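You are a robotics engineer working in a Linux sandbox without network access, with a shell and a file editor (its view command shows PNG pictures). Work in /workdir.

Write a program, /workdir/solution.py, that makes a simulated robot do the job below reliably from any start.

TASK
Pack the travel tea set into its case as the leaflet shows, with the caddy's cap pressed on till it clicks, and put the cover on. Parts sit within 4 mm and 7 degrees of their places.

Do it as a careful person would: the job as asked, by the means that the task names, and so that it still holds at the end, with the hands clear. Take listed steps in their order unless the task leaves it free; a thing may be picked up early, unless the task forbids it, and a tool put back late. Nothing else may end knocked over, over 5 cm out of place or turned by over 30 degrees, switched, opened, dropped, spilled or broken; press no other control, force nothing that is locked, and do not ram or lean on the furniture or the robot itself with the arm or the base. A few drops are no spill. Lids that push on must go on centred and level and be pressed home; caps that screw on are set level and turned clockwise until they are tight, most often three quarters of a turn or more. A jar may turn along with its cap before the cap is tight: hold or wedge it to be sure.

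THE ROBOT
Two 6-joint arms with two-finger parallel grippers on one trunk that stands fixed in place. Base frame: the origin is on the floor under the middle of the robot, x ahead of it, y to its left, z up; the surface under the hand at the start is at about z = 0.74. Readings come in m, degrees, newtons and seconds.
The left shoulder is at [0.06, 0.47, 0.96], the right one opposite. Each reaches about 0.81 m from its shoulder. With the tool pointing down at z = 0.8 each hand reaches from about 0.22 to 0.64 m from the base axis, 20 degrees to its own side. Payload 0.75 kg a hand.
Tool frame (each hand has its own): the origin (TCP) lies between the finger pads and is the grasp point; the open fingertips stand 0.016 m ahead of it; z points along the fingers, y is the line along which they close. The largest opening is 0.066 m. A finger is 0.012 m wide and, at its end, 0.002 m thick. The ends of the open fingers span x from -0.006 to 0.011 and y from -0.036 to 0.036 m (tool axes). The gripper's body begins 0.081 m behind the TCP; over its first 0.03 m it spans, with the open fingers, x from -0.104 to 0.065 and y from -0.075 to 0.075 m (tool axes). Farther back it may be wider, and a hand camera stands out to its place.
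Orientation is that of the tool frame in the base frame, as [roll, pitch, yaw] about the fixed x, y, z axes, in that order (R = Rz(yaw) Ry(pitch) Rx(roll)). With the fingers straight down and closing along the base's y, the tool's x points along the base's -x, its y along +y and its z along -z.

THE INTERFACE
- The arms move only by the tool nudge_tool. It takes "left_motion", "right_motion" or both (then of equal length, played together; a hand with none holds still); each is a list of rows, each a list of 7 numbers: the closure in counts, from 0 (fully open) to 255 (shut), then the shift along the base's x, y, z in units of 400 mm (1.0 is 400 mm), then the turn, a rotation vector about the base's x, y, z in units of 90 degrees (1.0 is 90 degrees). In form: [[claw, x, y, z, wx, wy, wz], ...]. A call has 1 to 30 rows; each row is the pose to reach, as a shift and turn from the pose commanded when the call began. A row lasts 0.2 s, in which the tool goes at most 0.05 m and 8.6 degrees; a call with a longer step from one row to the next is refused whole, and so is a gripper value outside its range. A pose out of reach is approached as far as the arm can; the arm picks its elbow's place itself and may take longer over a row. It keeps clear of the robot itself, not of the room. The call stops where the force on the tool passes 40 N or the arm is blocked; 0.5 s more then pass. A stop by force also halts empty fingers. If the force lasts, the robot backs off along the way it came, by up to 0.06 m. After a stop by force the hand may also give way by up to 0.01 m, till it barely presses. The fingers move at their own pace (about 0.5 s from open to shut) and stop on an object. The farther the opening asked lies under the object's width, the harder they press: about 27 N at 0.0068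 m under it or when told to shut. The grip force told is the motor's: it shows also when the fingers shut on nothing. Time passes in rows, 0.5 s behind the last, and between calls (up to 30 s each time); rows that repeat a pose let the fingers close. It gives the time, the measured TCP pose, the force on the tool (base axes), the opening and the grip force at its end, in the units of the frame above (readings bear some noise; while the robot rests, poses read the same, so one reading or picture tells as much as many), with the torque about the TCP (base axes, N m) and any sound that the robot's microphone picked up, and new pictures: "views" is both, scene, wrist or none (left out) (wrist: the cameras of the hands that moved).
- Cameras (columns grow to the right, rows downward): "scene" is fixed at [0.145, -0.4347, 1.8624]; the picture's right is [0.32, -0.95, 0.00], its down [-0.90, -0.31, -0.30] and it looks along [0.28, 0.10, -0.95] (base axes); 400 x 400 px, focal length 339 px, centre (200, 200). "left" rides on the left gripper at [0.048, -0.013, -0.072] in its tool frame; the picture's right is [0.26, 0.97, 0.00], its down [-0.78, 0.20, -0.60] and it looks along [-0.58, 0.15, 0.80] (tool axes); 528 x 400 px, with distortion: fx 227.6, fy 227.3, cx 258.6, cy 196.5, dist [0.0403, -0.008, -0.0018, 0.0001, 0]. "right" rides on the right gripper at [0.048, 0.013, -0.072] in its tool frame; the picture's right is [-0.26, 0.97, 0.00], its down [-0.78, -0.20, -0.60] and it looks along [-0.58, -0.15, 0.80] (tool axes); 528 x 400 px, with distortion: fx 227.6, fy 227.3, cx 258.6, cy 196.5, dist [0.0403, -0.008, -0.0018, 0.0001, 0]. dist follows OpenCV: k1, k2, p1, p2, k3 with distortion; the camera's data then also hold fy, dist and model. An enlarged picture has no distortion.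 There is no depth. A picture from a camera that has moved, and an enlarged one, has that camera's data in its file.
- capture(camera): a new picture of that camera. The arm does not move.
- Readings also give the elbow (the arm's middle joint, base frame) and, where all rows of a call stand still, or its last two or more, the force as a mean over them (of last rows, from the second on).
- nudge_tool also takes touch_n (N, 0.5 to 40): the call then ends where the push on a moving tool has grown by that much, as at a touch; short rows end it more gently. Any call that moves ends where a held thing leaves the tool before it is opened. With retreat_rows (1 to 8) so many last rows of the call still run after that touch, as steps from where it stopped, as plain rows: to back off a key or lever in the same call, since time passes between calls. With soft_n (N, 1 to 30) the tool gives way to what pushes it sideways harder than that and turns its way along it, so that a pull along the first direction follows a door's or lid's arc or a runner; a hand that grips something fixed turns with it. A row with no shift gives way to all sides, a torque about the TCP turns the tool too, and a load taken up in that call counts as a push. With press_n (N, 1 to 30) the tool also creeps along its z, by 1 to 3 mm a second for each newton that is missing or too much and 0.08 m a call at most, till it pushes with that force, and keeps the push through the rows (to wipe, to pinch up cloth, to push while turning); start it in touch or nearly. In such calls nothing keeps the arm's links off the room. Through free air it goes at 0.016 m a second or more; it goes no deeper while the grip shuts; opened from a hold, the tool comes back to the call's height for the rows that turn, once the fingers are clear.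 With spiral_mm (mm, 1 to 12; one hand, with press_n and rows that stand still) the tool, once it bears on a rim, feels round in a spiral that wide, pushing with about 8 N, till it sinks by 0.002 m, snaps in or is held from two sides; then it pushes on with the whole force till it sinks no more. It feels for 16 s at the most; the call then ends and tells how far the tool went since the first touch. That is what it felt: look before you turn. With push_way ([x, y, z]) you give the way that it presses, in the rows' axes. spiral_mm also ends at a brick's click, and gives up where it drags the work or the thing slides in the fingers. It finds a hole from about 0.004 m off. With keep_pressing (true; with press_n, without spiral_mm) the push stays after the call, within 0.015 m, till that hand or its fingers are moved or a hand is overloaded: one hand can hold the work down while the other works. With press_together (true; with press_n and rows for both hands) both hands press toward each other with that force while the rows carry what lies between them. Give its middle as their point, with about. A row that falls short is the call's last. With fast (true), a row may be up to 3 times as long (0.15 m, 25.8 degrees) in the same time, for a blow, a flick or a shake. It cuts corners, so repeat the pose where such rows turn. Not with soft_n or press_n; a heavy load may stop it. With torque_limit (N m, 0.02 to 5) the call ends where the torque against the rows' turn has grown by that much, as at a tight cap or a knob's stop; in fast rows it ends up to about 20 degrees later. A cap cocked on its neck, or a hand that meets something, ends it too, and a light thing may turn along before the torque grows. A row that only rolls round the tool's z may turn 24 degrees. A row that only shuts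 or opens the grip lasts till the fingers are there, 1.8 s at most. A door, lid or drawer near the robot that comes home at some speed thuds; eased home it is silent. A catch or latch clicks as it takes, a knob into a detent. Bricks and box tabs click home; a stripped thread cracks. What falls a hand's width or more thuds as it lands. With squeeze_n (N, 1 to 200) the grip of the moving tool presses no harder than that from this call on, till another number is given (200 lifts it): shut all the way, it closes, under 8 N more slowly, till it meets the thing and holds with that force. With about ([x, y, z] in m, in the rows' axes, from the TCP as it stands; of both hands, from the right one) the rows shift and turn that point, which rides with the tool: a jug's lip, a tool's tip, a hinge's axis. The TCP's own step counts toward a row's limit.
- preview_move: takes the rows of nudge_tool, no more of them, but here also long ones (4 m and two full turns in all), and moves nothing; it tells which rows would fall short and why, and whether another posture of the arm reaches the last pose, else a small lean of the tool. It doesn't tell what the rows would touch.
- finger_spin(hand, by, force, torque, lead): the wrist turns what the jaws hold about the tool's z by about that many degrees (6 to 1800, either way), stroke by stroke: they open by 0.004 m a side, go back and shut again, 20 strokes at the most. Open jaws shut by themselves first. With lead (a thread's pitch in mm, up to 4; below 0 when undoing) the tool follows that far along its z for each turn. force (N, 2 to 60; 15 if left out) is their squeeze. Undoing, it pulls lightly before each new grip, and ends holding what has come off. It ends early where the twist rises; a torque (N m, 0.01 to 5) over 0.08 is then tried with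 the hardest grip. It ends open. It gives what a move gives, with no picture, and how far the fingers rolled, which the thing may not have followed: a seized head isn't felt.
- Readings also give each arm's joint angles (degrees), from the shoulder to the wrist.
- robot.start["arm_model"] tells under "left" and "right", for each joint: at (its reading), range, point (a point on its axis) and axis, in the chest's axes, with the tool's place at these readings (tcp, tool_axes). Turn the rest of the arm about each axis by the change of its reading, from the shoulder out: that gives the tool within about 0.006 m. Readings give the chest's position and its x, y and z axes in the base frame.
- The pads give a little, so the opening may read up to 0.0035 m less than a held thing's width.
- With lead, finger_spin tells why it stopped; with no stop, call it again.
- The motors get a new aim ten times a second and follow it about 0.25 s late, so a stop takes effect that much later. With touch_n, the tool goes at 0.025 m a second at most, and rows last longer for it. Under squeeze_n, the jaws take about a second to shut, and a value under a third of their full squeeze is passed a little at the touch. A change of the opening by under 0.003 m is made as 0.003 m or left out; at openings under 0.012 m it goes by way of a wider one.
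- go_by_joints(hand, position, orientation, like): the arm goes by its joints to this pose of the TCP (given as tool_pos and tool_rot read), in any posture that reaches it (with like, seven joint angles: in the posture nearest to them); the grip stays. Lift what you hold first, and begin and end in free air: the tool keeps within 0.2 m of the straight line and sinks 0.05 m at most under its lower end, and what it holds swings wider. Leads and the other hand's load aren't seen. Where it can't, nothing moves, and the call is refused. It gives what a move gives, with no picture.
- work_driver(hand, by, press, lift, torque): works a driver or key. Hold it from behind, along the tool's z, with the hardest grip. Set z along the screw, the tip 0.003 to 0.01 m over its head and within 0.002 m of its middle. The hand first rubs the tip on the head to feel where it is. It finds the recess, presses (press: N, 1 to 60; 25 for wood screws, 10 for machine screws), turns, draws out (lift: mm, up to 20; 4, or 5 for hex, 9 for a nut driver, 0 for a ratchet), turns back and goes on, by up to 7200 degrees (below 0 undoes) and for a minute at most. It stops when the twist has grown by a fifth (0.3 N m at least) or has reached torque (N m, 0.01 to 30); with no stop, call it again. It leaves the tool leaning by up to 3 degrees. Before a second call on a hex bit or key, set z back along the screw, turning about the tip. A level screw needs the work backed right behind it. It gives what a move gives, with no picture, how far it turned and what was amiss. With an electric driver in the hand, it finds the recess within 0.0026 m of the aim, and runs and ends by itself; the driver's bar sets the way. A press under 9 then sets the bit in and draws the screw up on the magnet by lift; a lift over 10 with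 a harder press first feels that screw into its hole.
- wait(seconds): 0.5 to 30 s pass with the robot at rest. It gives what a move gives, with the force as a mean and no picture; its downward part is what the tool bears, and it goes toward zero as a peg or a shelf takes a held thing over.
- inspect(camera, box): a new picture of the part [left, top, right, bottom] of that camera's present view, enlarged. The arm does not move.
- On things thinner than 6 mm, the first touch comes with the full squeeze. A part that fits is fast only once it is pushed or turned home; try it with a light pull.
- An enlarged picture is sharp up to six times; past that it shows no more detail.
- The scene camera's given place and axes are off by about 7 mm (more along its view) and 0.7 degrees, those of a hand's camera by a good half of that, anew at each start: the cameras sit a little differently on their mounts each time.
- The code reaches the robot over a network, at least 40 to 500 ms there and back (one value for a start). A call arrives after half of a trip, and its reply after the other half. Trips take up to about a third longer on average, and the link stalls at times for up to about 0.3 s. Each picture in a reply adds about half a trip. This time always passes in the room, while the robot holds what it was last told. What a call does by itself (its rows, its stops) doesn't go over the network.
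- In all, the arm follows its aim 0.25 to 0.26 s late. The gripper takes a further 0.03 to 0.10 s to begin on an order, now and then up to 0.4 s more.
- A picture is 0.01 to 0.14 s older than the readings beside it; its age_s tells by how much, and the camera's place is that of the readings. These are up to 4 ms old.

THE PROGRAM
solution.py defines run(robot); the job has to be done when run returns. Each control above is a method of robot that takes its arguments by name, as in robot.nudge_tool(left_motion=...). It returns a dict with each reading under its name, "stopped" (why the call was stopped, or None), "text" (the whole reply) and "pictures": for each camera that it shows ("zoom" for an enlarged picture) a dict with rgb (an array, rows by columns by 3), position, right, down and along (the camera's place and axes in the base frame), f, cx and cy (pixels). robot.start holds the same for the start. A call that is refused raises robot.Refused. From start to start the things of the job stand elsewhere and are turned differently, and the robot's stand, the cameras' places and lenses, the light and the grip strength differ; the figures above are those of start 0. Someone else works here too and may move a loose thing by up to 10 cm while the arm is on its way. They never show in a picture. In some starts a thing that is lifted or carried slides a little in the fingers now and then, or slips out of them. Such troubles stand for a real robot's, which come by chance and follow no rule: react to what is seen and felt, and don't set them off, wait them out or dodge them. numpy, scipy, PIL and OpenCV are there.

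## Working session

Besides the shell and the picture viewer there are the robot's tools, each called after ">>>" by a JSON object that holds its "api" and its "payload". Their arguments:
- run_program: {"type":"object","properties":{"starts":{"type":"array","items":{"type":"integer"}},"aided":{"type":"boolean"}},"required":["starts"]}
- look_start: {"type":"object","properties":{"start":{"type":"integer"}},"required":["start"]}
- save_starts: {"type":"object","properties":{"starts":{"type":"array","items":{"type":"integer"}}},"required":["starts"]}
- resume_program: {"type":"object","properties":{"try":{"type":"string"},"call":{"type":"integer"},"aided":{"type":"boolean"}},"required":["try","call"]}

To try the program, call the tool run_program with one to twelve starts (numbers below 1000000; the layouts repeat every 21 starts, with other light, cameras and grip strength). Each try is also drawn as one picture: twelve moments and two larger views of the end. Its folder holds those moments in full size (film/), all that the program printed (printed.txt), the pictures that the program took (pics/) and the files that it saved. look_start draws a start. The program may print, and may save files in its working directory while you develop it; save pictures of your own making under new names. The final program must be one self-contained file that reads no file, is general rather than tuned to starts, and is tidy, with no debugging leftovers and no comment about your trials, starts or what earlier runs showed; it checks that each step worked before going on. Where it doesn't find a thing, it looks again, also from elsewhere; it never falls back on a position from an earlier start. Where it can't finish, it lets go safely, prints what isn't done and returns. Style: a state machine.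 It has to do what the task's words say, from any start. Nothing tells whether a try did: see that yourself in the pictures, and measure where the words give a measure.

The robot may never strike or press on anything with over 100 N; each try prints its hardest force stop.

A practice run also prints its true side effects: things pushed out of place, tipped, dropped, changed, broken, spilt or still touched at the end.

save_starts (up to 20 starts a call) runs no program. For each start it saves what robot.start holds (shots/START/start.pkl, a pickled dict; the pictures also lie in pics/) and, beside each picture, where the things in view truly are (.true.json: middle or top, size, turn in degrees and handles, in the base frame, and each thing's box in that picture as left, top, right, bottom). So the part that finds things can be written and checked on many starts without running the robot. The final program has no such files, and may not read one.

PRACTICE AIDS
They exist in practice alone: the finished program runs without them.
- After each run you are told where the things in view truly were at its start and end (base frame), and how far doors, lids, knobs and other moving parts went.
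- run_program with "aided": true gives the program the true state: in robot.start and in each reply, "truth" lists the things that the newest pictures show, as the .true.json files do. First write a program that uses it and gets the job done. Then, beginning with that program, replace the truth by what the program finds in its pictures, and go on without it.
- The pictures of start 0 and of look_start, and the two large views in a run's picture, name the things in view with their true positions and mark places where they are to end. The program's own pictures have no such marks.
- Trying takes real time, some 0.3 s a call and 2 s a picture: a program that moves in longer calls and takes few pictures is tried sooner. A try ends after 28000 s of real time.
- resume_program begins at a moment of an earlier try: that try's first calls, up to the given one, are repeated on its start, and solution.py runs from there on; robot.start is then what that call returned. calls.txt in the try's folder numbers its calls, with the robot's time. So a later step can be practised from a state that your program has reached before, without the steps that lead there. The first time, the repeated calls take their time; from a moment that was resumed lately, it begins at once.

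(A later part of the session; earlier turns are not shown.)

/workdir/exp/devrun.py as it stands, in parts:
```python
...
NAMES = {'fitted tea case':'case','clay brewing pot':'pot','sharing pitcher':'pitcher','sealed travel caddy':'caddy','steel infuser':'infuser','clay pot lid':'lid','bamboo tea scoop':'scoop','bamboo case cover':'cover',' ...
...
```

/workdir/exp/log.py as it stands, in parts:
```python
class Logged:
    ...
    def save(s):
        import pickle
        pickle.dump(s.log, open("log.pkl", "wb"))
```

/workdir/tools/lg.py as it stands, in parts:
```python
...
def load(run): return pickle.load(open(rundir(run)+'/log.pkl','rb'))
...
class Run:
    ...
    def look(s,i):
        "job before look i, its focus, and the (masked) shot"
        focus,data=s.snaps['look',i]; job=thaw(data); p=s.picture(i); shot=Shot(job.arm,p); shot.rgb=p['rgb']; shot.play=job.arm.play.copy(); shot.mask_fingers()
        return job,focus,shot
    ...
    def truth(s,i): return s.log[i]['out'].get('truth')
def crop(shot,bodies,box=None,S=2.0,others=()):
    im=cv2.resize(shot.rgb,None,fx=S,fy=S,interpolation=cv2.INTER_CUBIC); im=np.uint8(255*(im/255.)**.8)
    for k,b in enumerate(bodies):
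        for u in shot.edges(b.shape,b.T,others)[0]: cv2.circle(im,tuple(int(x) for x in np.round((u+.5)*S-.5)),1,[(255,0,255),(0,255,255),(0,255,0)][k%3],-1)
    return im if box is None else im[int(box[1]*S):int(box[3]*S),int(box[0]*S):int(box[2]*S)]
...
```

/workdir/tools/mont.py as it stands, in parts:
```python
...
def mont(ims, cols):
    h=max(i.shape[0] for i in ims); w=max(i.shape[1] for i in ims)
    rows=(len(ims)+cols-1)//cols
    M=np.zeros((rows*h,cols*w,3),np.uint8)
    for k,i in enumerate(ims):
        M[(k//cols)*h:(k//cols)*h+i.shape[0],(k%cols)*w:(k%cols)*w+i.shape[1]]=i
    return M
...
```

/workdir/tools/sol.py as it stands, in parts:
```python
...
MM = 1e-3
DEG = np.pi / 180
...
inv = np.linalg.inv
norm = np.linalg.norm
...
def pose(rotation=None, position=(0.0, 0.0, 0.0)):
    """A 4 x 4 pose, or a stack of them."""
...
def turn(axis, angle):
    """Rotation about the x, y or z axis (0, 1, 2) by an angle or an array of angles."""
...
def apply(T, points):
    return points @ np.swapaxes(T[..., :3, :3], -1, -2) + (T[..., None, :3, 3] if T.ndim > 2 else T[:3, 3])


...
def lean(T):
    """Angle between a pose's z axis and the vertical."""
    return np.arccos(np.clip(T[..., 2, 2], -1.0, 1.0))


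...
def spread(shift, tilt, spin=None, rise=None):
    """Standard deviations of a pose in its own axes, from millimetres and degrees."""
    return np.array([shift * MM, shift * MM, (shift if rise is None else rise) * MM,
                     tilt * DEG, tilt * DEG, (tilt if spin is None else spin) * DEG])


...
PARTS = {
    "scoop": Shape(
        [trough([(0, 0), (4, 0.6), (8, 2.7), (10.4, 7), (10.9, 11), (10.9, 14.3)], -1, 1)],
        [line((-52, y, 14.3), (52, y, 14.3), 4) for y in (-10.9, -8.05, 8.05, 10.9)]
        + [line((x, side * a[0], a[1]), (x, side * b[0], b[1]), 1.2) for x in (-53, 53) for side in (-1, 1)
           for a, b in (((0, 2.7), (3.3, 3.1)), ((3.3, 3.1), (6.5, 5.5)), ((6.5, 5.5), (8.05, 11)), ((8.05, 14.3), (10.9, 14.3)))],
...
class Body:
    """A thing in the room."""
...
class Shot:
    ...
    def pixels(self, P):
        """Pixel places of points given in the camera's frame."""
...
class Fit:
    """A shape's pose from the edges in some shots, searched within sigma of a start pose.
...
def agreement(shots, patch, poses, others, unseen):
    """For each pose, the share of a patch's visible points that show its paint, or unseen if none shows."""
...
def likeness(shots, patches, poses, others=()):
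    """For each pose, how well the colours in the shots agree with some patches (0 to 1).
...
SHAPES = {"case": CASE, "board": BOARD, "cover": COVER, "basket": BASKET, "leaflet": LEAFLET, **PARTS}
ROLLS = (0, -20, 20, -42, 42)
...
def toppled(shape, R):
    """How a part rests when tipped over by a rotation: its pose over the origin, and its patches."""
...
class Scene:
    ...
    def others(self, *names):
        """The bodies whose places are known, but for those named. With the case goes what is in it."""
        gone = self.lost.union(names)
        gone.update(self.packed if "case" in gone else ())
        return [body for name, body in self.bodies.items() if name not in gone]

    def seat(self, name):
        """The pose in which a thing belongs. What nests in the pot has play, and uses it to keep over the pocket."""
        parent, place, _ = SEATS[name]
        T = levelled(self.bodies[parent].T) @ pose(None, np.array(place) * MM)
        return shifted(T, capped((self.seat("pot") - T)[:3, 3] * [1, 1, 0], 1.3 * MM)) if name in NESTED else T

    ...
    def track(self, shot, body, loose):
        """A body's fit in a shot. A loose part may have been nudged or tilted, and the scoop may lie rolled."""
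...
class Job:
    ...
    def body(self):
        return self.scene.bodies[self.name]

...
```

```bash
cd /workdir/tools; cat ../exp/devrun.py | head -70; cat r26.py
```

```text
# ======== development harness
import pickle, time, traceback, copy, os
np.set_printoptions(suppress=True, precision=1, linewidth=200)
DEV = dict(blocked=6, stops=2, calls=1000, cpu=500, wall=2400, until=None, quiet=False)
DEV.update(DEVCFG)
class Abort(Exception): pass
NAMES = {'fitted tea case':'case','clay brewing pot':'pot','sharing pitcher':'pitcher','sealed travel caddy':'caddy','steel infuser':'infuser','clay pot lid':'lid','bamboo tea scoop':'scoop','bamboo case cover':'cover','travel caddy cap':'cap','tea ware board':'board'}
class Logged:
    def __init__(s, robot):
        s.robot, s.start, s.Refused, s.log, s.tag, s.truth, s.stops, s.t0, s.c0 = robot, robot.start, robot.Refused, [], "", [], 0, time.time(), time.process_time()
        s.log.append(dict(name="start", tag="", args={}, out=dict(robot.start)))
    def __getattr__(s, name):
        def call(**k):
            o = getattr(s.robot, name)(**k); d = dict(o)
            d["pictures"] = {c: {a: b for a, b in p.items() if a != "rgb"} for c, p in (o.get("pictures") or {}).items()}
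            s.log.append(dict(name=name, tag=s.tag, args=k, out=d))
            if name == "capture": s.truth = o.get("truth") or []
            s.stops += bool(o.get("stopped") and "left the" not in o["stopped"])
            for line in o["text"].splitlines():
                if not line.startswith(("left_", "right_", "left joints", "right joints", "clock", "chest", "taken", "truth", "stops so")): print("   TEXT", len(s.log) - 1, line[:130])
            if s.stops > DEV["stops"] or len(s.log) > DEV["calls"] or time.process_time() - s.c0 > DEV["cpu"] or time.time() - s.t0 > DEV["wall"]: raise Abort()
            return o
        return call
def snapshot(job):
    rs = [(a.robot, a.reply) for a in job.arms]
    for a in job.arms: a.robot, a.reply = None, {k: v for k, v in a.reply.items() if k not in ("pictures", "truth")}
    import io
    class P(pickle.Pickler):
        def persistent_id(s, o):
            if isinstance(o, Shape): return "shape:" + next((n for n, v in SHAPES.items() if v is o), "case")
            if isinstance(o, type) and o.__module__ == Job.__module__: return "class:" + o.__name__
            if isinstance(o, Shot): return "shot:"
        def reducer_override(s, o):
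            if type(o).__module__ == Job.__module__ and not isinstance(o, type): return object.__new__, (type(o),), o.__dict__
            return NotImplemented
    f = io.BytesIO(); P(f).dump(job)
    for a, (r, y) in zip(job.arms, rs): a.robot, a.reply = r, y
    return f.getvalue()
def terr(robot, name, T):
    c = apply(T, SHAPES[name].middle)
    ts = [t for t in robot.truth if NAMES.get(t["name"]) == name or ("cup" in name and t["name"] == "tasting cup")]
    if not ts: return "-"
    t = min(ts, key=lambda t: norm(np.array(t["centre"]) - c))
    return "%s tilt %.0f/%s" % ((c - t["centre"]) / MM, lean(T) / DEG, t["tilt"]) + ("" if SHAPES[name].round else " yaw %.1f" % ((heading(T) / DEG - t["yaw"] + 90) % 180 - 90))
def run(robot):
    import contextlib
    with open("trace.txt", "w", buffering=1) as f, contextlib.redirect_stdout(f): run_(robot)
    lines = open("trace.txt").read().splitlines()
    print("\n".join(l[:250] for l in lines[-2:]))
def run_(robot):
    robot = Logged(robot); job = Job(robot); snaps = {}
    out = []
    look0 = Job.look
    def look(s, focus=None, *a, **k):
        snaps["look", len(robot.log)] = (focus, snapshot(s))
        r = look0(s, focus, *a, **k); B = s.scene.bodies; F = r[1]
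        print("   look %d: %d seen%s" % (len(robot.log) - 1, len(F), " LOST %s" % s.scene.lost if s.scene.lost else ""),
              "| %s %s %s" % (focus, "%.2f" % F[focus].support if focus in F else "UNSEEN", terr(robot, focus, B[focus].T)) if focus else "",
              "| held %.2f %s grip %s" % (F[s.name].support if s.name in F else -1, terr(robot, s.name, s.arm.tool @ inv(s.grip)), log6(inv(s.leg.grip) @ s.grip) / [MM, MM, MM, DEG, DEG, DEG]) if s.grip is not None else "")
        return r
    Job.look = look
    straight0, init0 = Arm.straight, Blocked.__init__
    def straight(s, T, *a, **k):
        straight0(s, T, *a, **k); s.miss = (s.tool - T)[:3, 3] / MM
        if robot.tag in ("set_down", "press", "insert"): print("      %d miss" % (len(robot.log) - 1), s.miss, "f", np.array(s.reply[s.hand + "_contact_force"]), "gap %.1f" % (job.gap() / MM) if job.grip is not None else "")
    Arm.straight = straight
    def init(s, *a): print("   BLOCKED", len(robot.log) - 1, str(a)[:80], [f.name for f in traceback.extract_stack()[-6:-1]]); init0(s, *a)
    Blocked.__init__ = init
from lg import *
import sys
for run in sys.argv[1:]:
    R=Run(run); print(run); last=None
    for k in R.snaps:
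        if k[0]=='state' and k[2]=='select' and last=='check':
            j=R.state(k[1],k[2]); n=j.name; S=j.scene
            if j.leg.goal is None and not S.seated(n,j.tries[n]):
                b=S.bodies[n]; off=inv(S.seat(n))@b.T; C=inv(levelled(S.bodies['case'].T))
                tr=R.truth(k[1]) or []; c=[t for t in tr if t['name']=='fitted tea case']; t=[t for t in tr if NAMES.get(t['name'])==n]
                P=np.array(SEATS['pot' if n in NESTED else n][1][:2])
                te=(((np.array(t[0]['centre'])-c[0]['centre'])@inv(C)[:3,:3])[:2]/MM-P).round(1) if c and t else ''
                print('  ',k[1],n,'est',(apply(C,b.middle)[:2]/MM-P).round(1),'true',te,t and (t[0]['centre'][2],t[0]['tilt']),'foot %.1f lean %.1f'%(foot(b.shape,off)/MM,lean(off)/DEG))
        if k[0]=='state': last=k[2]
```

```bash
cd /workdir/tools; nproc; cat > r34.py <<'E'
from lg import *
from multiprocessing import Pool
def tr(R,i,name,T):
    c=apply(T,SHAPES[name].middle); ts=[t for t in R.truth(i) or [] if NAMES.get(t['name'])==name or ('cup' in name and t['name']=='tasting cup')]
    if not ts: return np.nan,np.nan
    t=min(ts,key=lambda t:norm(np.array(t['centre'])-c)); return norm(c-t['centre'])/MM,t['tilt']
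def one(run):
    R=Run(run); out=[]
    for k in R.snaps:
        if k[0]!='look': continue
        i=k[1]; focus=R.snaps[k][0]
        if focus not in PARTS and focus!='cover': continue
        j,focus,shot=R.look(i); S=j.scene
        if j.grip is not None or focus in S.lost: continue
        b=S.bodies[focus]
        fit=S.track(shot,b,focus in PARTS and focus not in S.packed)
        sh=b.shape; o=S.others(focus)
        P=toppled(sh,fit.T[:3,:3])[1] if sh.round and lean(fit.T)>35*DEG else sh.patches
        ag=[float(agreement([shot],p,fit.T[None],o,np.nan*0+0.5)[0]) for p in P]
        out.append((run,i,R.log[i]['tag'],focus,fit.support,fit.count,float(likeness([shot],P[:-1],fit.T[None],o)[0]),float(likeness([shot],P,fit.T[None],o)[0]),*tr(R,i,focus,fit.T),lean(fit.T)/DEG,ag))
    return out
if __name__=='__main__':
    runs=[os.path.basename(d) for p in sys.argv[1:] for d in sorted(glob.glob(f'../runs/{p}_*'))]
    rows=sum(Pool(2).map(one,runs,1),[]); pickle.dump(rows,open('../out/r34.pkl','wb')); print(len(rows))
E
time python r34.py 023 024
```

```text
2
1402
real	2m21.954s
user	4m36.084s
sys	0m2.019s
```

```bash
cd /workdir/tools; cat > r35.py <<'E'
import pickle,numpy as np
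np.set_printoptions(suppress=True,precision=2,linewidth=200)
rows=pickle.load(open('../out/r34.pkl','rb'))
names=sorted({r[3] for r in rows})
for n in names:
    g=[r for r in rows if r[3]==n and r[8]<12 and abs(r[9]-r[10])<12 and r[4]>.58]
    print(n,len(g),'support',np.percentile([r[4] for r in g],[0,2,10,50]),'like',np.percentile([r[6] for r in g],[0,2,10,50]),'first',np.percentile([r[11][0] for r in g],[0,2,10,50]))
print()
for r in rows:
    if not(r[8]<12 and abs(r[9]-r[10])<12) and r[4]>.55 or r[6]<.3 and r[4]>.55: print(r[0],r[1],r[2],r[3],'sup %.2f n %d like %.2f all %.2f err %.0f tilt %s/%.0f'%r[4:11],np.array(r[11]))
E
python r35.py
```

```text
black cup 111 support [0.79 0.82 0.93 0.98] like [0.37 0.44 0.65 0.7 ] first [nan nan nan nan]
blue cup 123 support [0.88 0.9  0.93 0.97] like [0.2  0.25 0.36 0.51] first [nan nan nan nan]
caddy 146 support [0.75 0.78 0.82 0.87] like [0.28 0.31 0.36 0.55] first [nan nan nan nan]
cap 108 support [0.71 0.72 0.76 0.89] like [0.33 0.4  0.55 0.71] first [nan nan nan nan]
cover 62 support [0.83 0.83 0.87 0.94] like [0.49 0.5  0.57 0.67] first [nan nan nan nan]
green cup 77 support [0.91 0.92 0.95 0.97] like [0.25 0.25 0.36 0.61] first [nan nan nan nan]
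infuser 115 support [0.77 0.8  0.85 0.91] like [0.24 0.25 0.35 0.6 ] first [nan nan nan nan]
lid 125 support [0.74 0.79 0.82 0.88] like [0.21 0.4  0.53 0.82] first [nan nan nan nan]
pitcher 140 support [0.79 0.86 0.92 0.96] like [0.27 0.49 0.56 0.67] first [nan nan nan nan]
pot 133 support [0.68 0.78 0.87 0.97] like [0.24 0.34 0.48 0.67] first [nan nan nan nan]
scoop 134 support [0.81 0.85 0.88 0.94] like [0.56 0.7  0.76 0.88] first [nan nan nan nan]
white cup 73 support [0.77 0.83 0.89 0.95] like [0.27 0.28 0.49 0.62] first [nan nan nan nan]

023_start14 95 check green cup sup 0.97 n 62 like 0.30 all 0.33 err 7 tilt 1/1 [nan nan nan nan]
023_start14 212 check white cup sup 0.89 n 70 like 0.27 all 0.31 err 6 tilt 0/0 [nan nan nan nan]
023_start15 696 check lid sup 0.92 n 66 like 0.21 all 0.21 err 5 tilt 0/1 [nan nan nan]
023_start15 702 preview infuser sup 0.56 n 34 like 0.27 all 0.26 err 4 tilt 0/1 [nan nan nan nan]
023_start2 201 approach pot sup 0.97 n 88 like 0.85 all 0.86 err 13 tilt 0/1 [nan nan nan nan]
023_start2 203 approach pot sup 0.96 n 92 like 0.88 all 0.88 err 12 tilt 0/1 [nan nan nan nan]
023_start2 234 approach pitcher sup 0.97 n 94 like 0.75 all 0.72 err 12 tilt 0/0 [nan nan nan nan]
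023_start2 303 approach infuser sup 0.92 n 152 like 0.63 all 0.68 err 14 tilt 0/0 [nan nan nan nan]
023_start2 305 approach infuser sup 0.95 n 154 like 0.65 all 0.70 err 14 tilt 0/0 [nan nan nan nan]
023_start2 362 approach lid sup 0.93 n 72 like 0.82 all 0.85 err 13 tilt 0/1 [nan nan nan]
023_start2 364 approach lid sup 0.82 n 76 like 0.43 all 0.51 err 13 tilt 0/0 [nan nan nan]
023_start4 47 approach scoop sup 0.73 n 149 like 0.74 all 0.79 err 2 tilt 0/25 [nan nan nan]
023_start42 153 approach blue cup sup 0.90 n 84 like 0.27 all 0.35 err 6 tilt 0/0 [nan nan nan nan]
023_start5 276 check white cup sup 0.90 n 79 like 0.39 all 0.41 err 8 tilt 0/13 [nan nan nan nan]
023_start5 346 check pitcher sup 0.98 n 78 like 0.27 all 0.31 err 5 tilt 0/0 [nan nan nan nan]
023_start5 433 preview caddy sup 0.83 n 59 like 0.28 all 0.32 err 5 tilt 0/1 [nan nan nan nan]
023_start5 476 approach infuser sup 0.94 n 153 like 0.25 all 0.32 err 4 tilt 0/0 [nan nan nan nan]
023_start7 189 approach blue cup sup 0.96 n 87 like 0.26 all 0.33 err 11 tilt 0/0 [nan nan nan nan]
023_start7 191 approach blue cup sup 0.95 n 90 like 0.20 all 0.27 err 8 tilt 0/1 [nan nan nan nan]
023_start7 211 check blue cup sup 0.97 n 70 like 0.29 all 0.32 err 8 tilt 0/0 [nan nan nan nan]
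023_start7 509 preview infuser sup 0.77 n 38 like 0.24 all 0.26 err 7 tilt 0/0 [nan nan nan nan]
023_start8 119 check white cup sup 0.95 n 66 like 0.27 all 0.31 err 2 tilt 0/0 [nan nan nan nan]
023_start8 127 approach green cup sup 0.92 n 82 like 0.26 all 0.33 err 1 tilt 0/0 [nan nan nan nan]
023_start8 129 approach green cup sup 0.92 n 87 like 0.30 all 0.37 err 2 tilt 0/0 [nan nan nan nan]
023_start8 149 check green cup sup 0.96 n 69 like 0.25 all 0.29 err 2 tilt 0/0 [nan nan nan nan]
023_start8 257 check blue cup sup 1.00 n 56 like 0.28 all 0.32 err 3 tilt 1/1 [nan nan nan nan]
023_start8 494 approach infuser sup 0.88 n 148 like 0.28 all 0.36 err 2 tilt 0/0 [nan nan nan nan]
023_start8 546 check infuser sup 0.85 n 129 like 0.28 all 0.23 err 1 tilt 0/0 [nan nan nan nan]
023_start8 577 preview infuser sup 0.78 n 126 like 0.26 all 0.26 err 2 tilt 0/1 [nan nan nan nan]
024_start0 323 preview caddy sup 0.90 n 60 like 0.29 all 0.33 err 6 tilt 0/1 [nan nan nan nan]
024_start1 144 check green cup sup 0.97 n 64 like 0.25 all 0.29 err 3 tilt 0/0 [nan nan nan nan]
024_start1 567 check cap sup 0.75 n 56 like 0.15 all 0.20 err 84 tilt 90/1 [nan nan nan nan]
024_start1 582 check cap sup 0.68 n 59 like 0.36 all 0.38 err 82 tilt 90/0 [nan nan nan nan]
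024_start1 596 check cap sup 0.77 n 26 like 0.36 all 0.39 err 82 tilt 90/1 [nan nan nan nan]
024_start1 605 approach cap sup 0.61 n 85 like 0.58 all 0.60 err 5 tilt 90/30 [nan nan nan nan]
024_start1 616 approach cap sup 0.63 n 84 like 0.55 all 0.56 err 6 tilt 90/26 [nan nan nan nan]
024_start1 633 approach cap sup 0.77 n 105 like 0.57 all 0.61 err 36 tilt 90/74 [nan nan nan nan]
024_start1 635 approach cap sup 0.72 n 98 like 0.57 all 0.62 err 34 tilt 90/67 [nan nan nan nan]
024_start1 693 approach cap sup 0.61 n 85 like 0.53 all 0.57 err 6 tilt 90/35 [nan nan nan nan]
024_start1 703 approach cap sup 0.66 n 123 like 0.84 all 0.76 err 4 tilt 90/42 [nan nan nan nan]
024_start14 45 approach scoop sup 0.86 n 56 like 0.60 all 0.70 err 4 tilt 0/41 [nan nan nan]
024_start14 51 approach scoop sup 0.76 n 176 like 0.71 all 0.77 err 4 tilt 0/45 [nan nan nan]
024_start14 56 approach scoop sup 0.72 n 125 like 0.49 all 0.59 err 11 tilt 0/41 [nan nan nan]
024_start14 72 approach scoop sup 0.84 n 123 like 0.56 all 0.66 err 4 tilt 0/39 [nan nan nan]
024_start14 74 approach scoop sup 0.73 n 125 like 0.44 all 0.55 err 14 tilt 0/41 [nan nan nan]
024_start14 272 check white cup sup 0.91 n 71 like 0.29 all 0.33 err 6 tilt 0/0 [nan nan nan nan]
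024_start16 69 check scoop sup 0.70 n 148 like 0.71 all 0.78 err 3 tilt 42/6 [nan nan nan]
024_start16 119 check scoop sup 0.56 n 148 like 0.48 all 0.60 err 13 tilt 42/21 [nan nan nan]
024_start18 492 check cap sup 0.74 n 56 like 0.15 all 0.20 err 79 tilt 123/0 [nan nan nan nan]
024_start18 508 check cap sup 0.68 n 65 like 0.15 all 0.21 err 78 tilt 123/0 [nan nan nan nan]
024_start20 239 approach blue cup sup 0.99 n 67 like 0.24 all 0.21 err 2 tilt 0/0 [nan nan nan nan]
024_start20 528 check infuser sup 0.85 n 128 like 0.27 all 0.22 err 1 tilt 0/0 [nan nan nan nan]
024_start20 559 preview infuser sup 0.85 n 126 like 0.24 all 0.21 err 2 tilt 0/0 [nan nan nan nan]
024_start21 415 approach lid sup 0.89 n 72 like 0.81 all 0.74 err 6 tilt 0/14 [nan nan nan]
024_start37 54 withdraw scoop sup 0.64 n 148 like 0.02 all 0.09 err 23 tilt 0/0 [nan nan nan]
024_start37 58 approach scoop sup 0.60 n 144 like 0.04 all 0.09 err 21 tilt 0/17 [nan nan nan]
024_start37 60 approach scoop sup 0.68 n 148 like 0.01 all 0.08 err 25 tilt 0/0 [nan nan nan]
024_start37 523 check lid sup 0.86 n 22 like 0.34 all 0.39 err 36 tilt 0/0 [nan nan nan]
024_start42 152 approach blue cup sup 0.93 n 85 like 0.27 all 0.35 err 5 tilt 0/0 [nan nan nan nan]
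024_start42 260 approach pot sup 0.97 n 83 like 0.24 all 0.19 err 5 tilt 0/0 [nan nan nan nan]
024_start42 313 preview caddy sup 0.92 n 59 like 0.29 all 0.33 err 5 tilt 0/1 [nan nan nan nan]
024_start63 164 approach blue cup sup 0.92 n 83 like 0.24 all 0.34 err 10 tilt 0/0 [nan nan nan nan]
```

```bash
cd /workdir/tools; cat > r36.py <<'E'
from lg import *
ims=[]
for run,i in (('024_start14',45),('024_start14',51),('024_start16',69),('023_start4',47),('024_start16',79),('024_start14',54)):
    R=Run(run); j,focus,shot=R.look(i); S=j.scene; body=S.bodies['scoop']
    shape, others, flat = body.shape, S.others(body.name), S.flat(body.name, body.T)
    firm, standing = Fit([shot], shape, body.T, spread(2.0, 0.8), others, shot.tool), spread(2.5, 0.5, 2.5, rise=1.2)
    starts = [(body.T, spread(4, 4)), (flat, standing)]
    starts += [(flat @ pose(None, (0, aside * MM, 0)), standing) for aside in (-3, 3)]
    starts += [(flat @ toppled(shape, turn(0, roll * DEG))[0], spread(4, 4)) for roll in ROLLS[1:]]
    fits=[firm] + [Fit([shot], shape, T, sigma, others) for T, sigma in starts]
    print(run,i,'flat z',flat[2,3],[t for t in R.truth(i) if 'scoop' in t['name']][0]['centre'])
    for f in fits: print('   %.2f n %d roll %.0f low %.1f'%(f.support,f.count,np.arcsin(f.T[2,1])/DEG,(apply(f.T,shape.points)[:,2].min()-.74)/MM),(apply(f.T,shape.middle)*1e3).round(1))
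    u=shot.pixels(apply(inv(shot.camera),body.middle)); bx=(max(u[0]-100,0),max(u[1]-70,0)); bx=(*bx,bx[0]+200,bx[1]+140)
    ims.append(crop(shot,[],bx,3.5))
save('../out/m1.png',mont(ims,2))
E
python r36.py
```

```text
024_start14 45 flat z 0.748 [0.333, 0.2, 0.755]
   0.69 n 148 roll 1 low 8.6 [337.3 196.1 755.7]
   0.69 n 148 roll -0 low 8.0 [337.3 196.1 755.4]
   0.69 n 148 roll -0 low 8.3 [337.3 196.1 755.5]
   0.69 n 148 roll -0 low 8.4 [337.2 196.1 755.6]
   0.60 n 148 roll -0 low 8.6 [337.7 196.4 755.8]
   0.75 n 143 roll -25 low 3.1 [332.9 196.3 753.4]
   0.56 n 137 roll 22 low -2.4 [339.4 195.2 749.9]
   0.86 n 56 roll -40 low 4.6 [333.1 196.2 754.7]
   0.70 n 143 roll 36 low 7.9 [339.3 196.6 756.9]
024_start14 51 flat z 0.748 [0.333, 0.2, 0.755]
   0.69 n 148 roll 1 low 7.6 [336.1 196.4 754.9]
   0.60 n 148 roll -4 low 8.7 [335.9 199.4 757.6]
   0.61 n 148 roll -0 low 8.3 [336.4 196.6 755.5]
   0.68 n 148 roll -0 low 7.7 [336.  196.4 755. ]
   0.62 n 148 roll -0 low 8.3 [336.3 196.6 755.5]
   0.75 n 143 roll -25 low 1.6 [331.6 196.4 752.3]
   0.56 n 148 roll 21 low 7.0 [337.6 196.4 755. ]
   0.76 n 176 roll -45 low 5.4 [330.8 196.6 755.4]
   0.65 n 147 roll 36 low 8.6 [337.7 200.  758.7]
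024_start16 69 flat z 0.748 [0.385, 0.013, 0.757]
   0.66 n 148 roll 0 low 9.8 [386.6   9.3 757.4]
   0.70 n 148 roll 6 low 9.6 [386.6  10.  757.2]
   0.66 n 148 roll 0 low 9.6 [386.7   9.4 757. ]
   0.66 n 148 roll 0 low 9.6 [386.7   9.4 757. ]
   0.51 n 148 roll 0 low 10.2 [386.7  12.1 757.4]
   0.61 n 174 roll -22 low 9.0 [384.3  11.2 758.3]
   0.69 n 148 roll 19 low 9.1 [386.7  11.6 756.9]
   0.48 n 175 roll -44 low 3.8 [387.3  21.6 756.1]
   0.71 n 145 roll 40 low 4.6 [387.   13.1 754.9]
023_start4 47 flat z 0.748 [0.347, 0.194, 0.755]
   0.64 n 148 roll 0 low 8.3 [349.2 194.4 755.5]
   0.55 n 134 roll -3 low -2.7 [349.3 193.3 749.4]
   0.55 n 148 roll -0 low 8.1 [349.1 194.4 755.3]
   0.57 n 148 roll 0 low 8.5 [349.  195.4 755.8]
   0.57 n 148 roll 0 low 8.4 [349.2 195.8 756. ]
   0.73 n 149 roll -25 low 6.2 [345.1 195.5 755. ]
   0.71 n 123 roll 26 low -2.5 [350.9 187.2 745.3]
   0.70 n 177 roll -41 low 7.9 [344.7 197.7 757.6]
   0.67 n 166 roll 50 low -2.8 [354.8 192.3 751.3]
024_start16 79 flat z 0.748 [0.385, 0.013, 0.757]
   0.85 n 177 roll 38 low 1.6 [385.7  13.  753.1]
   0.80 n 177 roll 49 low 8.3 [385.3  12.8 757.4]
   0.66 n 148 roll -0 low 7.0 [385.5  10.7 754.7]
   0.67 n 148 roll -0 low 7.0 [385.5  10.7 754.7]
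   0.67 n 148 roll 0 low 7.0 [385.5  10.7 754.8]
   0.73 n 143 roll -23 low 7.4 [385.4   4.8 756.5]
   0.51 n 148 roll 17 low 10.0 [385.3  13.  757.5]
   0.55 n 177 roll -46 low 4.6 [382.7  10.4 756.9]
   0.81 n 176 roll 50 low 8.7 [385.2  12.8 758.4]
024_start14 54 flat z 0.748 [0.333, 0.2, 0.755]
   0.75 n 174 roll -42 low 5.5 [331.9 197.3 755.1]
   0.79 n 177 roll -40 low 7.0 [332.3 197.2 755.6]
   0.63 n 148 roll -0 low 8.0 [334.8 197.5 755.1]
   0.95 n 148 roll -0 low 7.9 [331.8 197.3 755.1]
   0.50 n 148 roll -0 low 8.5 [336.1 197.7 755.7]
   0.66 n 139 roll -24 low 2.3 [335.1 198.5 754.4]
   0.65 n 141 roll 24 low 3.0 [340.4 198.2 752.3]
   0.79 n 177 roll -40 low 7.2 [332.3 197.2 755.9]
   0.70 n 144 roll 47 low -6.5 [340.  197.1 748.1]
```

View /workdir/out/m1.png

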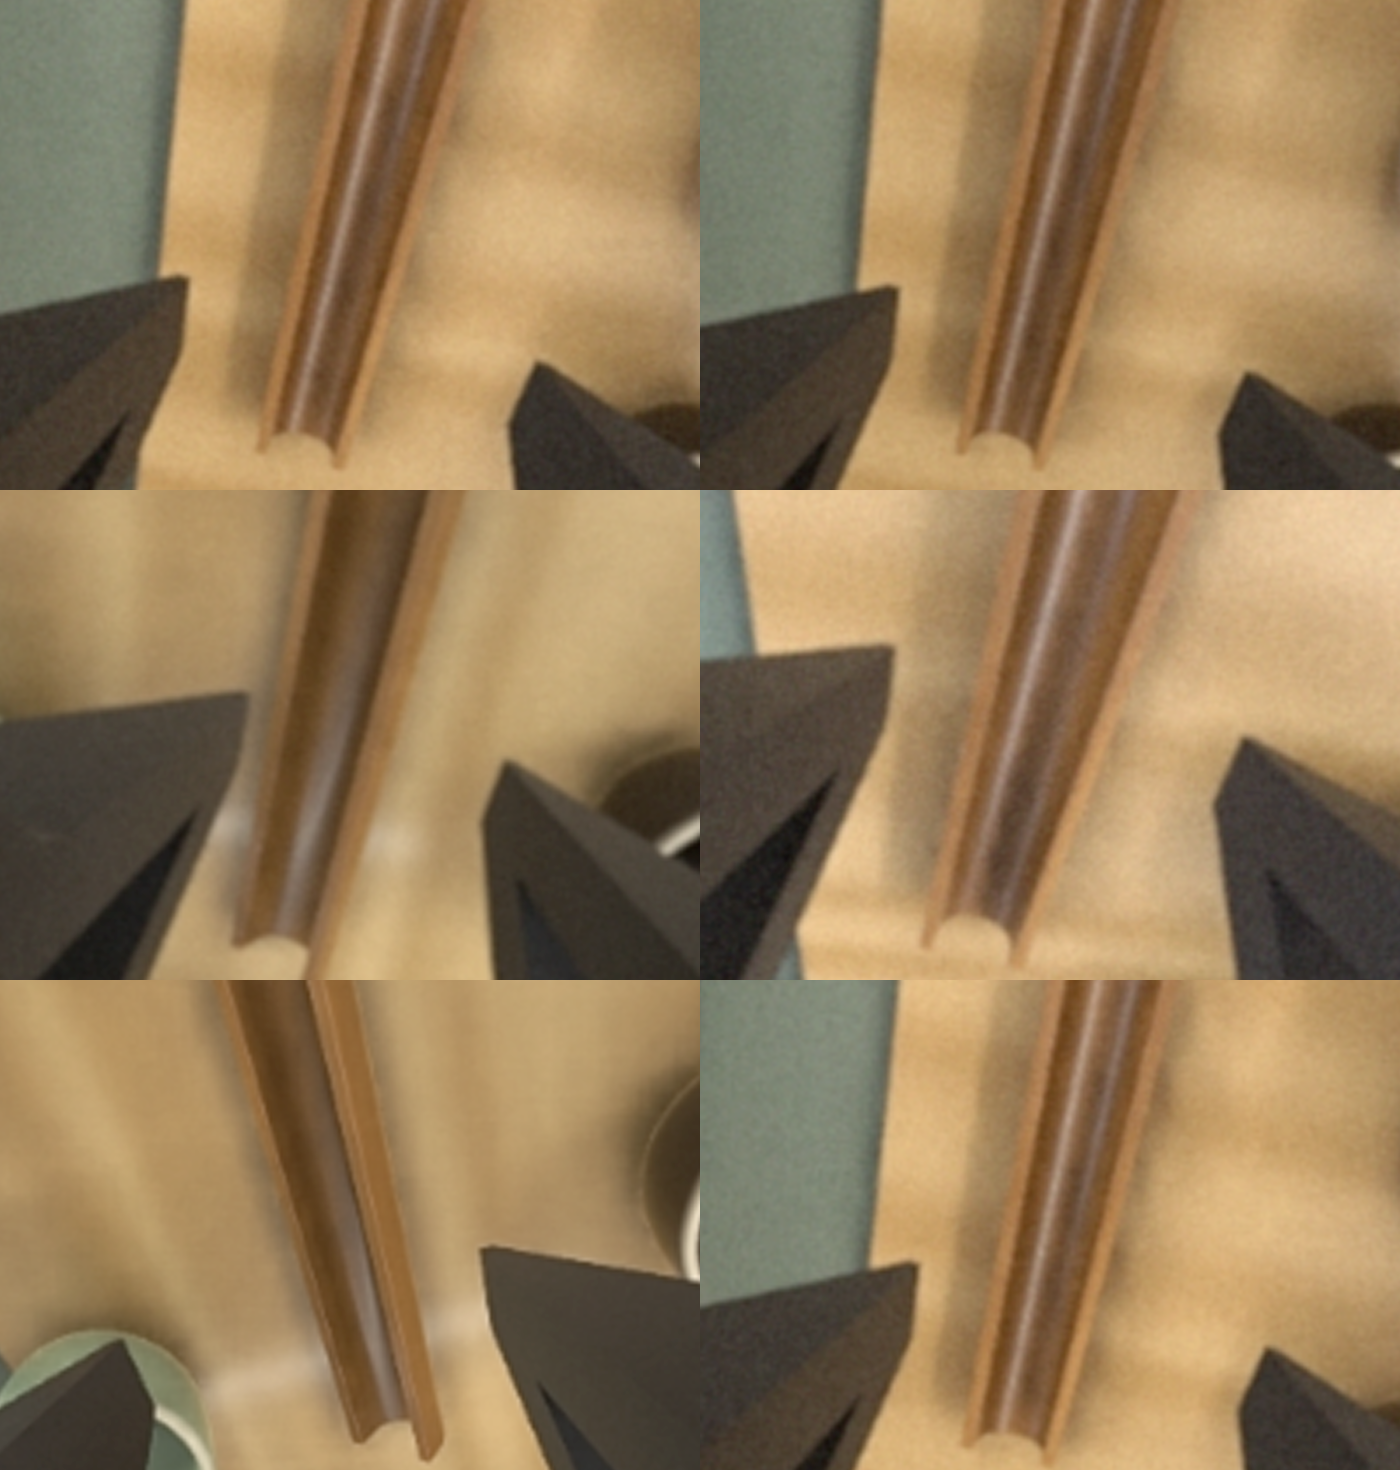

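```bash
cd /workdir/tools; python r26.py 024_start42 024_start21 024_start63 024_start20 024_start3 024_start6 024_start18; cd ../runs; awk '/== lid/{c++} c>=1' 024_start42/trace.txt | awk '/== cover/{exit} {print}' | cut -c1-200
```

```text
024_start42
   410 lid est [-1.7  3.1] true [-2.1  1.9] (0.813, 0) foot -0.7 lean 0.6
   436 lid est [ 0.4 -1.1] true [-0.6  0.4] (0.813, 0) foot 4.0 lean 0.4
   461 lid est [-1.  -0.4] true [-0.6  0.4] (0.813, 0) foot 5.8 lean 8.5
024_start21
   408 lid est [-2.1  3. ] true [-0.6  0.2] (0.813, 0) foot -1.0 lean 1.3
024_start63
   417 lid est [-2.  2.] true [-1.8 -0.4] (0.813, 0) foot -0.8 lean 0.6
024_start20
   586 lid est [-2.3  3.3] true [-3.   1.2] (0.813, 0) foot 0.4 lean 1.5
024_start3
   622 lid est [-2.6  3.6] true [-1.8  2.3] (0.813, 0) foot 0.3 lean 1.5
024_start6
024_start18
== lid right cost 2.4 tilt 32/33 seat t=686 cpu=74 wall=848
   look 381: 2 seen | lid 0.93 [ 6.7 -2.6  0. ] tilt 1/0 
   look 383: 2 seen | lid 0.84 [ 5.3 -4.   0. ] tilt 1/0 
388 carry lid w=14.0 f=[ 9.9 12.   0.5]
   look 390: 1 seen  | held 0.86 [ 2.4 -5.   0.3] tilt 3/0 grip [-2.7 -0.4  2.6  0.2  3.8  0.3]
392 line_up lid w=14.0 f=[11.   4.7 -3.9]
   look 393: 3 seen | case 0.89 [ 0.8 -4.4 -0.5] tilt 0/0 yaw -0.1 | held 0.85 [ 0.8 -5.3 -1.1] tilt 3/3 grip [-0.5 -0.4  1.   0.1  0.5  0.3]
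   look 395: 3 seen | case 0.89 [ 1.  -4.5 -0.5] tilt 0/0 yaw -0.0 | held 0.88 [ 0.5 -4.8 -0.3] tilt 0/1 grip [-0.5 -0.2  0.9  0.2  0.7  0.3]
   look 397: 3 seen | case 0.87 [ 0.9 -4.1 -0.5] tilt 0/0 yaw -0.3 | held 0.86 [ 0.3 -4.6 -0.7] tilt 1/0 grip [-0.5 -0.3  0.9  0.3  0.2  0.3]
397 insert lid w=14.0 f=[0.9 0.8 3.6]
      398 miss [ 0.1 -0.4 -1.2] f [2.5 1.8 3.3] gap 9.4
      399 miss [-0.2 -0.2 -0.3] f [ 0.6  0.6 -4.8] gap 10.3
      400 miss [ 0.4  0.7 -0.2] f [ 0.6 -0.8  4.3] gap -0.2
      401 miss [0.9 0.9 1.7] f [-0.4  1.   5.8] gap -0.2
   look 402: 3 seen  | held 0.84 [ 1.  -4.4 -0.3] tilt 1/0 grip [-0.4 -0.2  1.   0.3 -0.5  0.3]
      403 miss [1.1 1.3 0.4] f [11.8  4.4 -5.3] gap 1.2
      404 miss [0.5 1.2 0.6] f [11.5  3.7 -5. ] gap 1.5
      405 miss [0.9 0.7 0.9] f [5.4 2.8 0.7] gap 1.9
      406 miss [ 0.3 -0.6  0.4] f [-3.2 -1.6 -1.4] gap 1.2
406 release lid w=14.0 f=[-3.2 -1.6 -1.4]
   look 410: 3 seen | lid 0.88 [ 1.7 -4.7 -1. ] tilt 1/0 
== lid right cost 0.0 tilt 1/0 seat t=736 cpu=76 wall=908
   look 414: 2 seen | lid 0.90 [ 1.5 -5.  -0.9] tilt 1/0 
   look 416: 2 seen | lid 0.90 [ 1.1 -5.1 -0.9] tilt 1/0 
419 carry lid w=14.0 f=[-3.9 -0.3  2.6]
   look 421: 2 seen  | held 0.81 [ 0.1 -5.1  0.1] tilt 1/1 grip [ 0.4 -0.6  3.   0.  -0.1  0.2]
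422 line_up lid w=14.0 f=[-12.3  -3.5   0. ]
   look 423: 2 seen | case 0.84 [-0.1 -4.3 -0.5] tilt 0/0 yaw -0.2 | held 0.84 [-0.1 -5.1 -0.3] tilt 1/1 grip [ 0.2 -0.5  2.8  0.   0.3  0.2]
   look 425: 2 seen | case 0.82 [-0.5 -4.5 -0.5] tilt 0/0 yaw -0.2 | held 0.88 [-0.6 -5.  -0.4] tilt 1/1 grip [ 0.4 -0.7  3.3 -0.1 -0.4  0.2]
   look 427: 2 seen | case 0.88 [-0.4 -4.4 -0.5] tilt 0/0 yaw -0.2 | held 0.84 [-0.4 -4.6  0.3] tilt 0/1 grip [ 0.5 -0.7  3.3 -0.1 -0.4  0.2]
427 insert lid w=14.0 f=[2.6 2.2 2.6]
      428 miss [ 0.1 -0.7  0.7] f [6.8 1.9 2.4] gap 11.3
      429 miss [-0.  -0.5  1. ] f [1.6 1.1 3.6] gap 1.0
      430 miss [ 0.4 -0.3  2.9] f [-11.2  -4.9   2.1] gap 1.0
   look 431: 2 seen  | held 0.83 [ 0.2 -4.9 -0.7] tilt 2/1 grip [ 1.4  0.2  2.6  1.4 -0.9  0.2]
      432 miss [-0.4 -0.  -0.3] f [15.1  6.1 -3.7] gap 0.6
432 release lid w=14.0 f=[15.1  6.1 -3.7]
   look 436: 2 seen | lid 0.71 [-2.1 -5.   3.8] tilt 0/0 
== lid right cost 0.0 tilt 0/0 seat t=774 cpu=80 wall=958
   look 440: 2 seen | lid 0.86 [-1.  -4.6  2.7] tilt 1/0 
   look 442: 2 seen | lid 0.73 [-2.2 -4.9  3.3] tilt 1/0 
445 carry lid w=14.0 f=[-2.6 -1.8  4.6]
   look 447: 2 seen  | held 0.78 [-0.4 -5.4  0.4] tilt 1/0 grip [ 0.6 -0.3 -1.8  0.1  0.1 -0.2]
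448 line_up lid w=14.0 f=[15.9  6.9 -2.1]
   look 449: 2 seen | case 0.78 [-1.  -4.5 -0.5] tilt 0/0 yaw -0.1 | held 0.85 [-0.7 -4.9  1.2] tilt 1/0 grip [ 0.7 -0.4 -1.6  0.2 -0.4 -0.2]
   look 451: 2 seen | case 0.80 [-0.9 -4.6 -0.5] tilt 0/0 yaw -0.1 | held 0.83 [-0.3 -5.1  0.4] tilt 0/1 grip [ 0.5 -0.6 -1.8 -0.2  0.2 -0.2]
   look 453: 2 seen | case 0.83 [-0.8 -4.5 -0.5] tilt 0/0 yaw -0.1 | held 0.77 [-0.3 -5.7  0.1] tilt 1/0 grip [ 1.2 -0.1 -2.1  0.2 -0.4 -0.2]
453 insert lid w=14.0 f=[0.8 0.2 3.4]
      454 miss [-0.2 -0.8 -0.1] f [14.9  5.9 -3.2] gap 10.4
      455 miss [-0.4 -1.   1. ] f [-0.2 -1.   4.2] gap 1.2
      456 miss [ 0.3 -0.6  2.8] f [-1.3 -0.8  6.7] gap 0.9
   look 457: 2 seen  | held 0.77 [-1.3 -5.   1.8] tilt 1/0 grip [ 0.6 -0.4 -1.3  0.4 -1.2 -0.2]
457 release lid w=14.0 f=[-1.3 -0.8  6.7]
   look 461: 2 seen | lid 0.86 [-1.2 -3.8  1.6] tilt 9/0 
== lid right cost 0.2 tilt 9/0 seat t=810 cpu=85 wall=1006
   look 465: 2 seen | lid 0.86 [-1.  -2.2  1.5] tilt 9/0 
   look 467: 2 seen | lid 0.82 [-0.3 -3.9  0.4] tilt 0/0 
467 accept lid w=33.9 f=[1.8 1.7 4.1]
467 preview cover w=33.9 f=[1.8 1.7 4.1]
   look 471: 2 seen | case 0.85 [ 0.1 -4.3 -0.6] tilt 0/0 yaw -0.4 
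```

```bash
cd /workdir/tools; cat > r37.py <<'E'
from lg import *
ims=[]
for run,i in (('024_start42',436),('024_start42',461),('024_start42',442),('024_start21',408),('024_start42',410),('024_start20',586)):
    R=Run(run); j,focus,shot=R.look(i); S=j.scene; body=S.bodies['lid']
    shape, others, flat = body.shape, S.others(body.name), S.flat(body.name, body.T)
    firm, standing = Fit([shot], shape, body.T, spread(2.0, 0.8), others, shot.tool), spread(2.5, 0.5, 2.5, rise=1.2)
    fits=[firm] + [Fit([shot], shape, T, sigma, others) for T, sigma in [(body.T, spread(4, 4)), (flat, standing)]]
    print(run,i,'flat z',flat[2,3])
    for f in fits: print('   %.2f n %d lean %.0f'%(f.support,f.count,lean(f.T)/DEG),((f.T-S.seat('lid'))[:3,3]*1e3).round(1))
    f=max(fits,key=lambda f:f.support)
    u=shot.pixels(apply(inv(shot.camera),body.middle)); bx=(max(u[0]-75,0),max(u[1]-75,0)); bx=(*bx,bx[0]+150,bx[1]+150)
    ims.append(crop(shot,[Body('',shape,f.T)],bx,3.6,others))
save('../out/m1.png',mont(ims,3))
E
python r37.py
```

```text
024_start42 436 flat z 0.7996307570719746
   0.72 n 75 lean 0 [-1.7 -0.4  3.9]
   0.71 n 75 lean 0 [-1.7 -0.4  4. ]
   0.85 n 74 lean 1 [ 0.9 -0.2 -0.6]
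024_start42 461 flat z 0.799643314376453
   0.73 n 75 lean 0 [-1.1 -0.8  3.8]
   0.81 n 67 lean 6 [ 0.3 -0.8  1.5]
   0.77 n 67 lean 1 [-0.3 -0.5  2.5]
024_start42 442 flat z 0.7996341705217085
   0.73 n 75 lean 1 [-1.9 -0.4  4.3]
   0.74 n 75 lean 1 [-1.9 -0.5  4.3]
   0.82 n 75 lean 1 [ 0.9 -0.2 -0.3]
024_start21 408 flat z 0.7993777420898965
   0.92 n 70 lean 1 [ 3.3  1.5 -1.5]
   0.76 n 80 lean 8 [-1.6 -2.9  1.1]
   0.92 n 70 lean 1 [ 3.5  1.6 -1.7]
024_start42 410 flat z 0.7996105117192945
   0.87 n 78 lean 1 [ 2.8  0.8 -0.8]
   0.88 n 78 lean 1 [ 3.2  1.  -1.2]
   0.88 n 77 lean 0 [ 2.7  0.7 -0.7]
024_start20 586 flat z 0.7994169695772758
   0.91 n 69 lean 1 [ 2.8  2.4 -0.6]
   0.84 n 70 lean 9 [-1.5 -0.1  2.9]
   0.91 n 69 lean 1 [ 3.1  2.5 -1. ]
```

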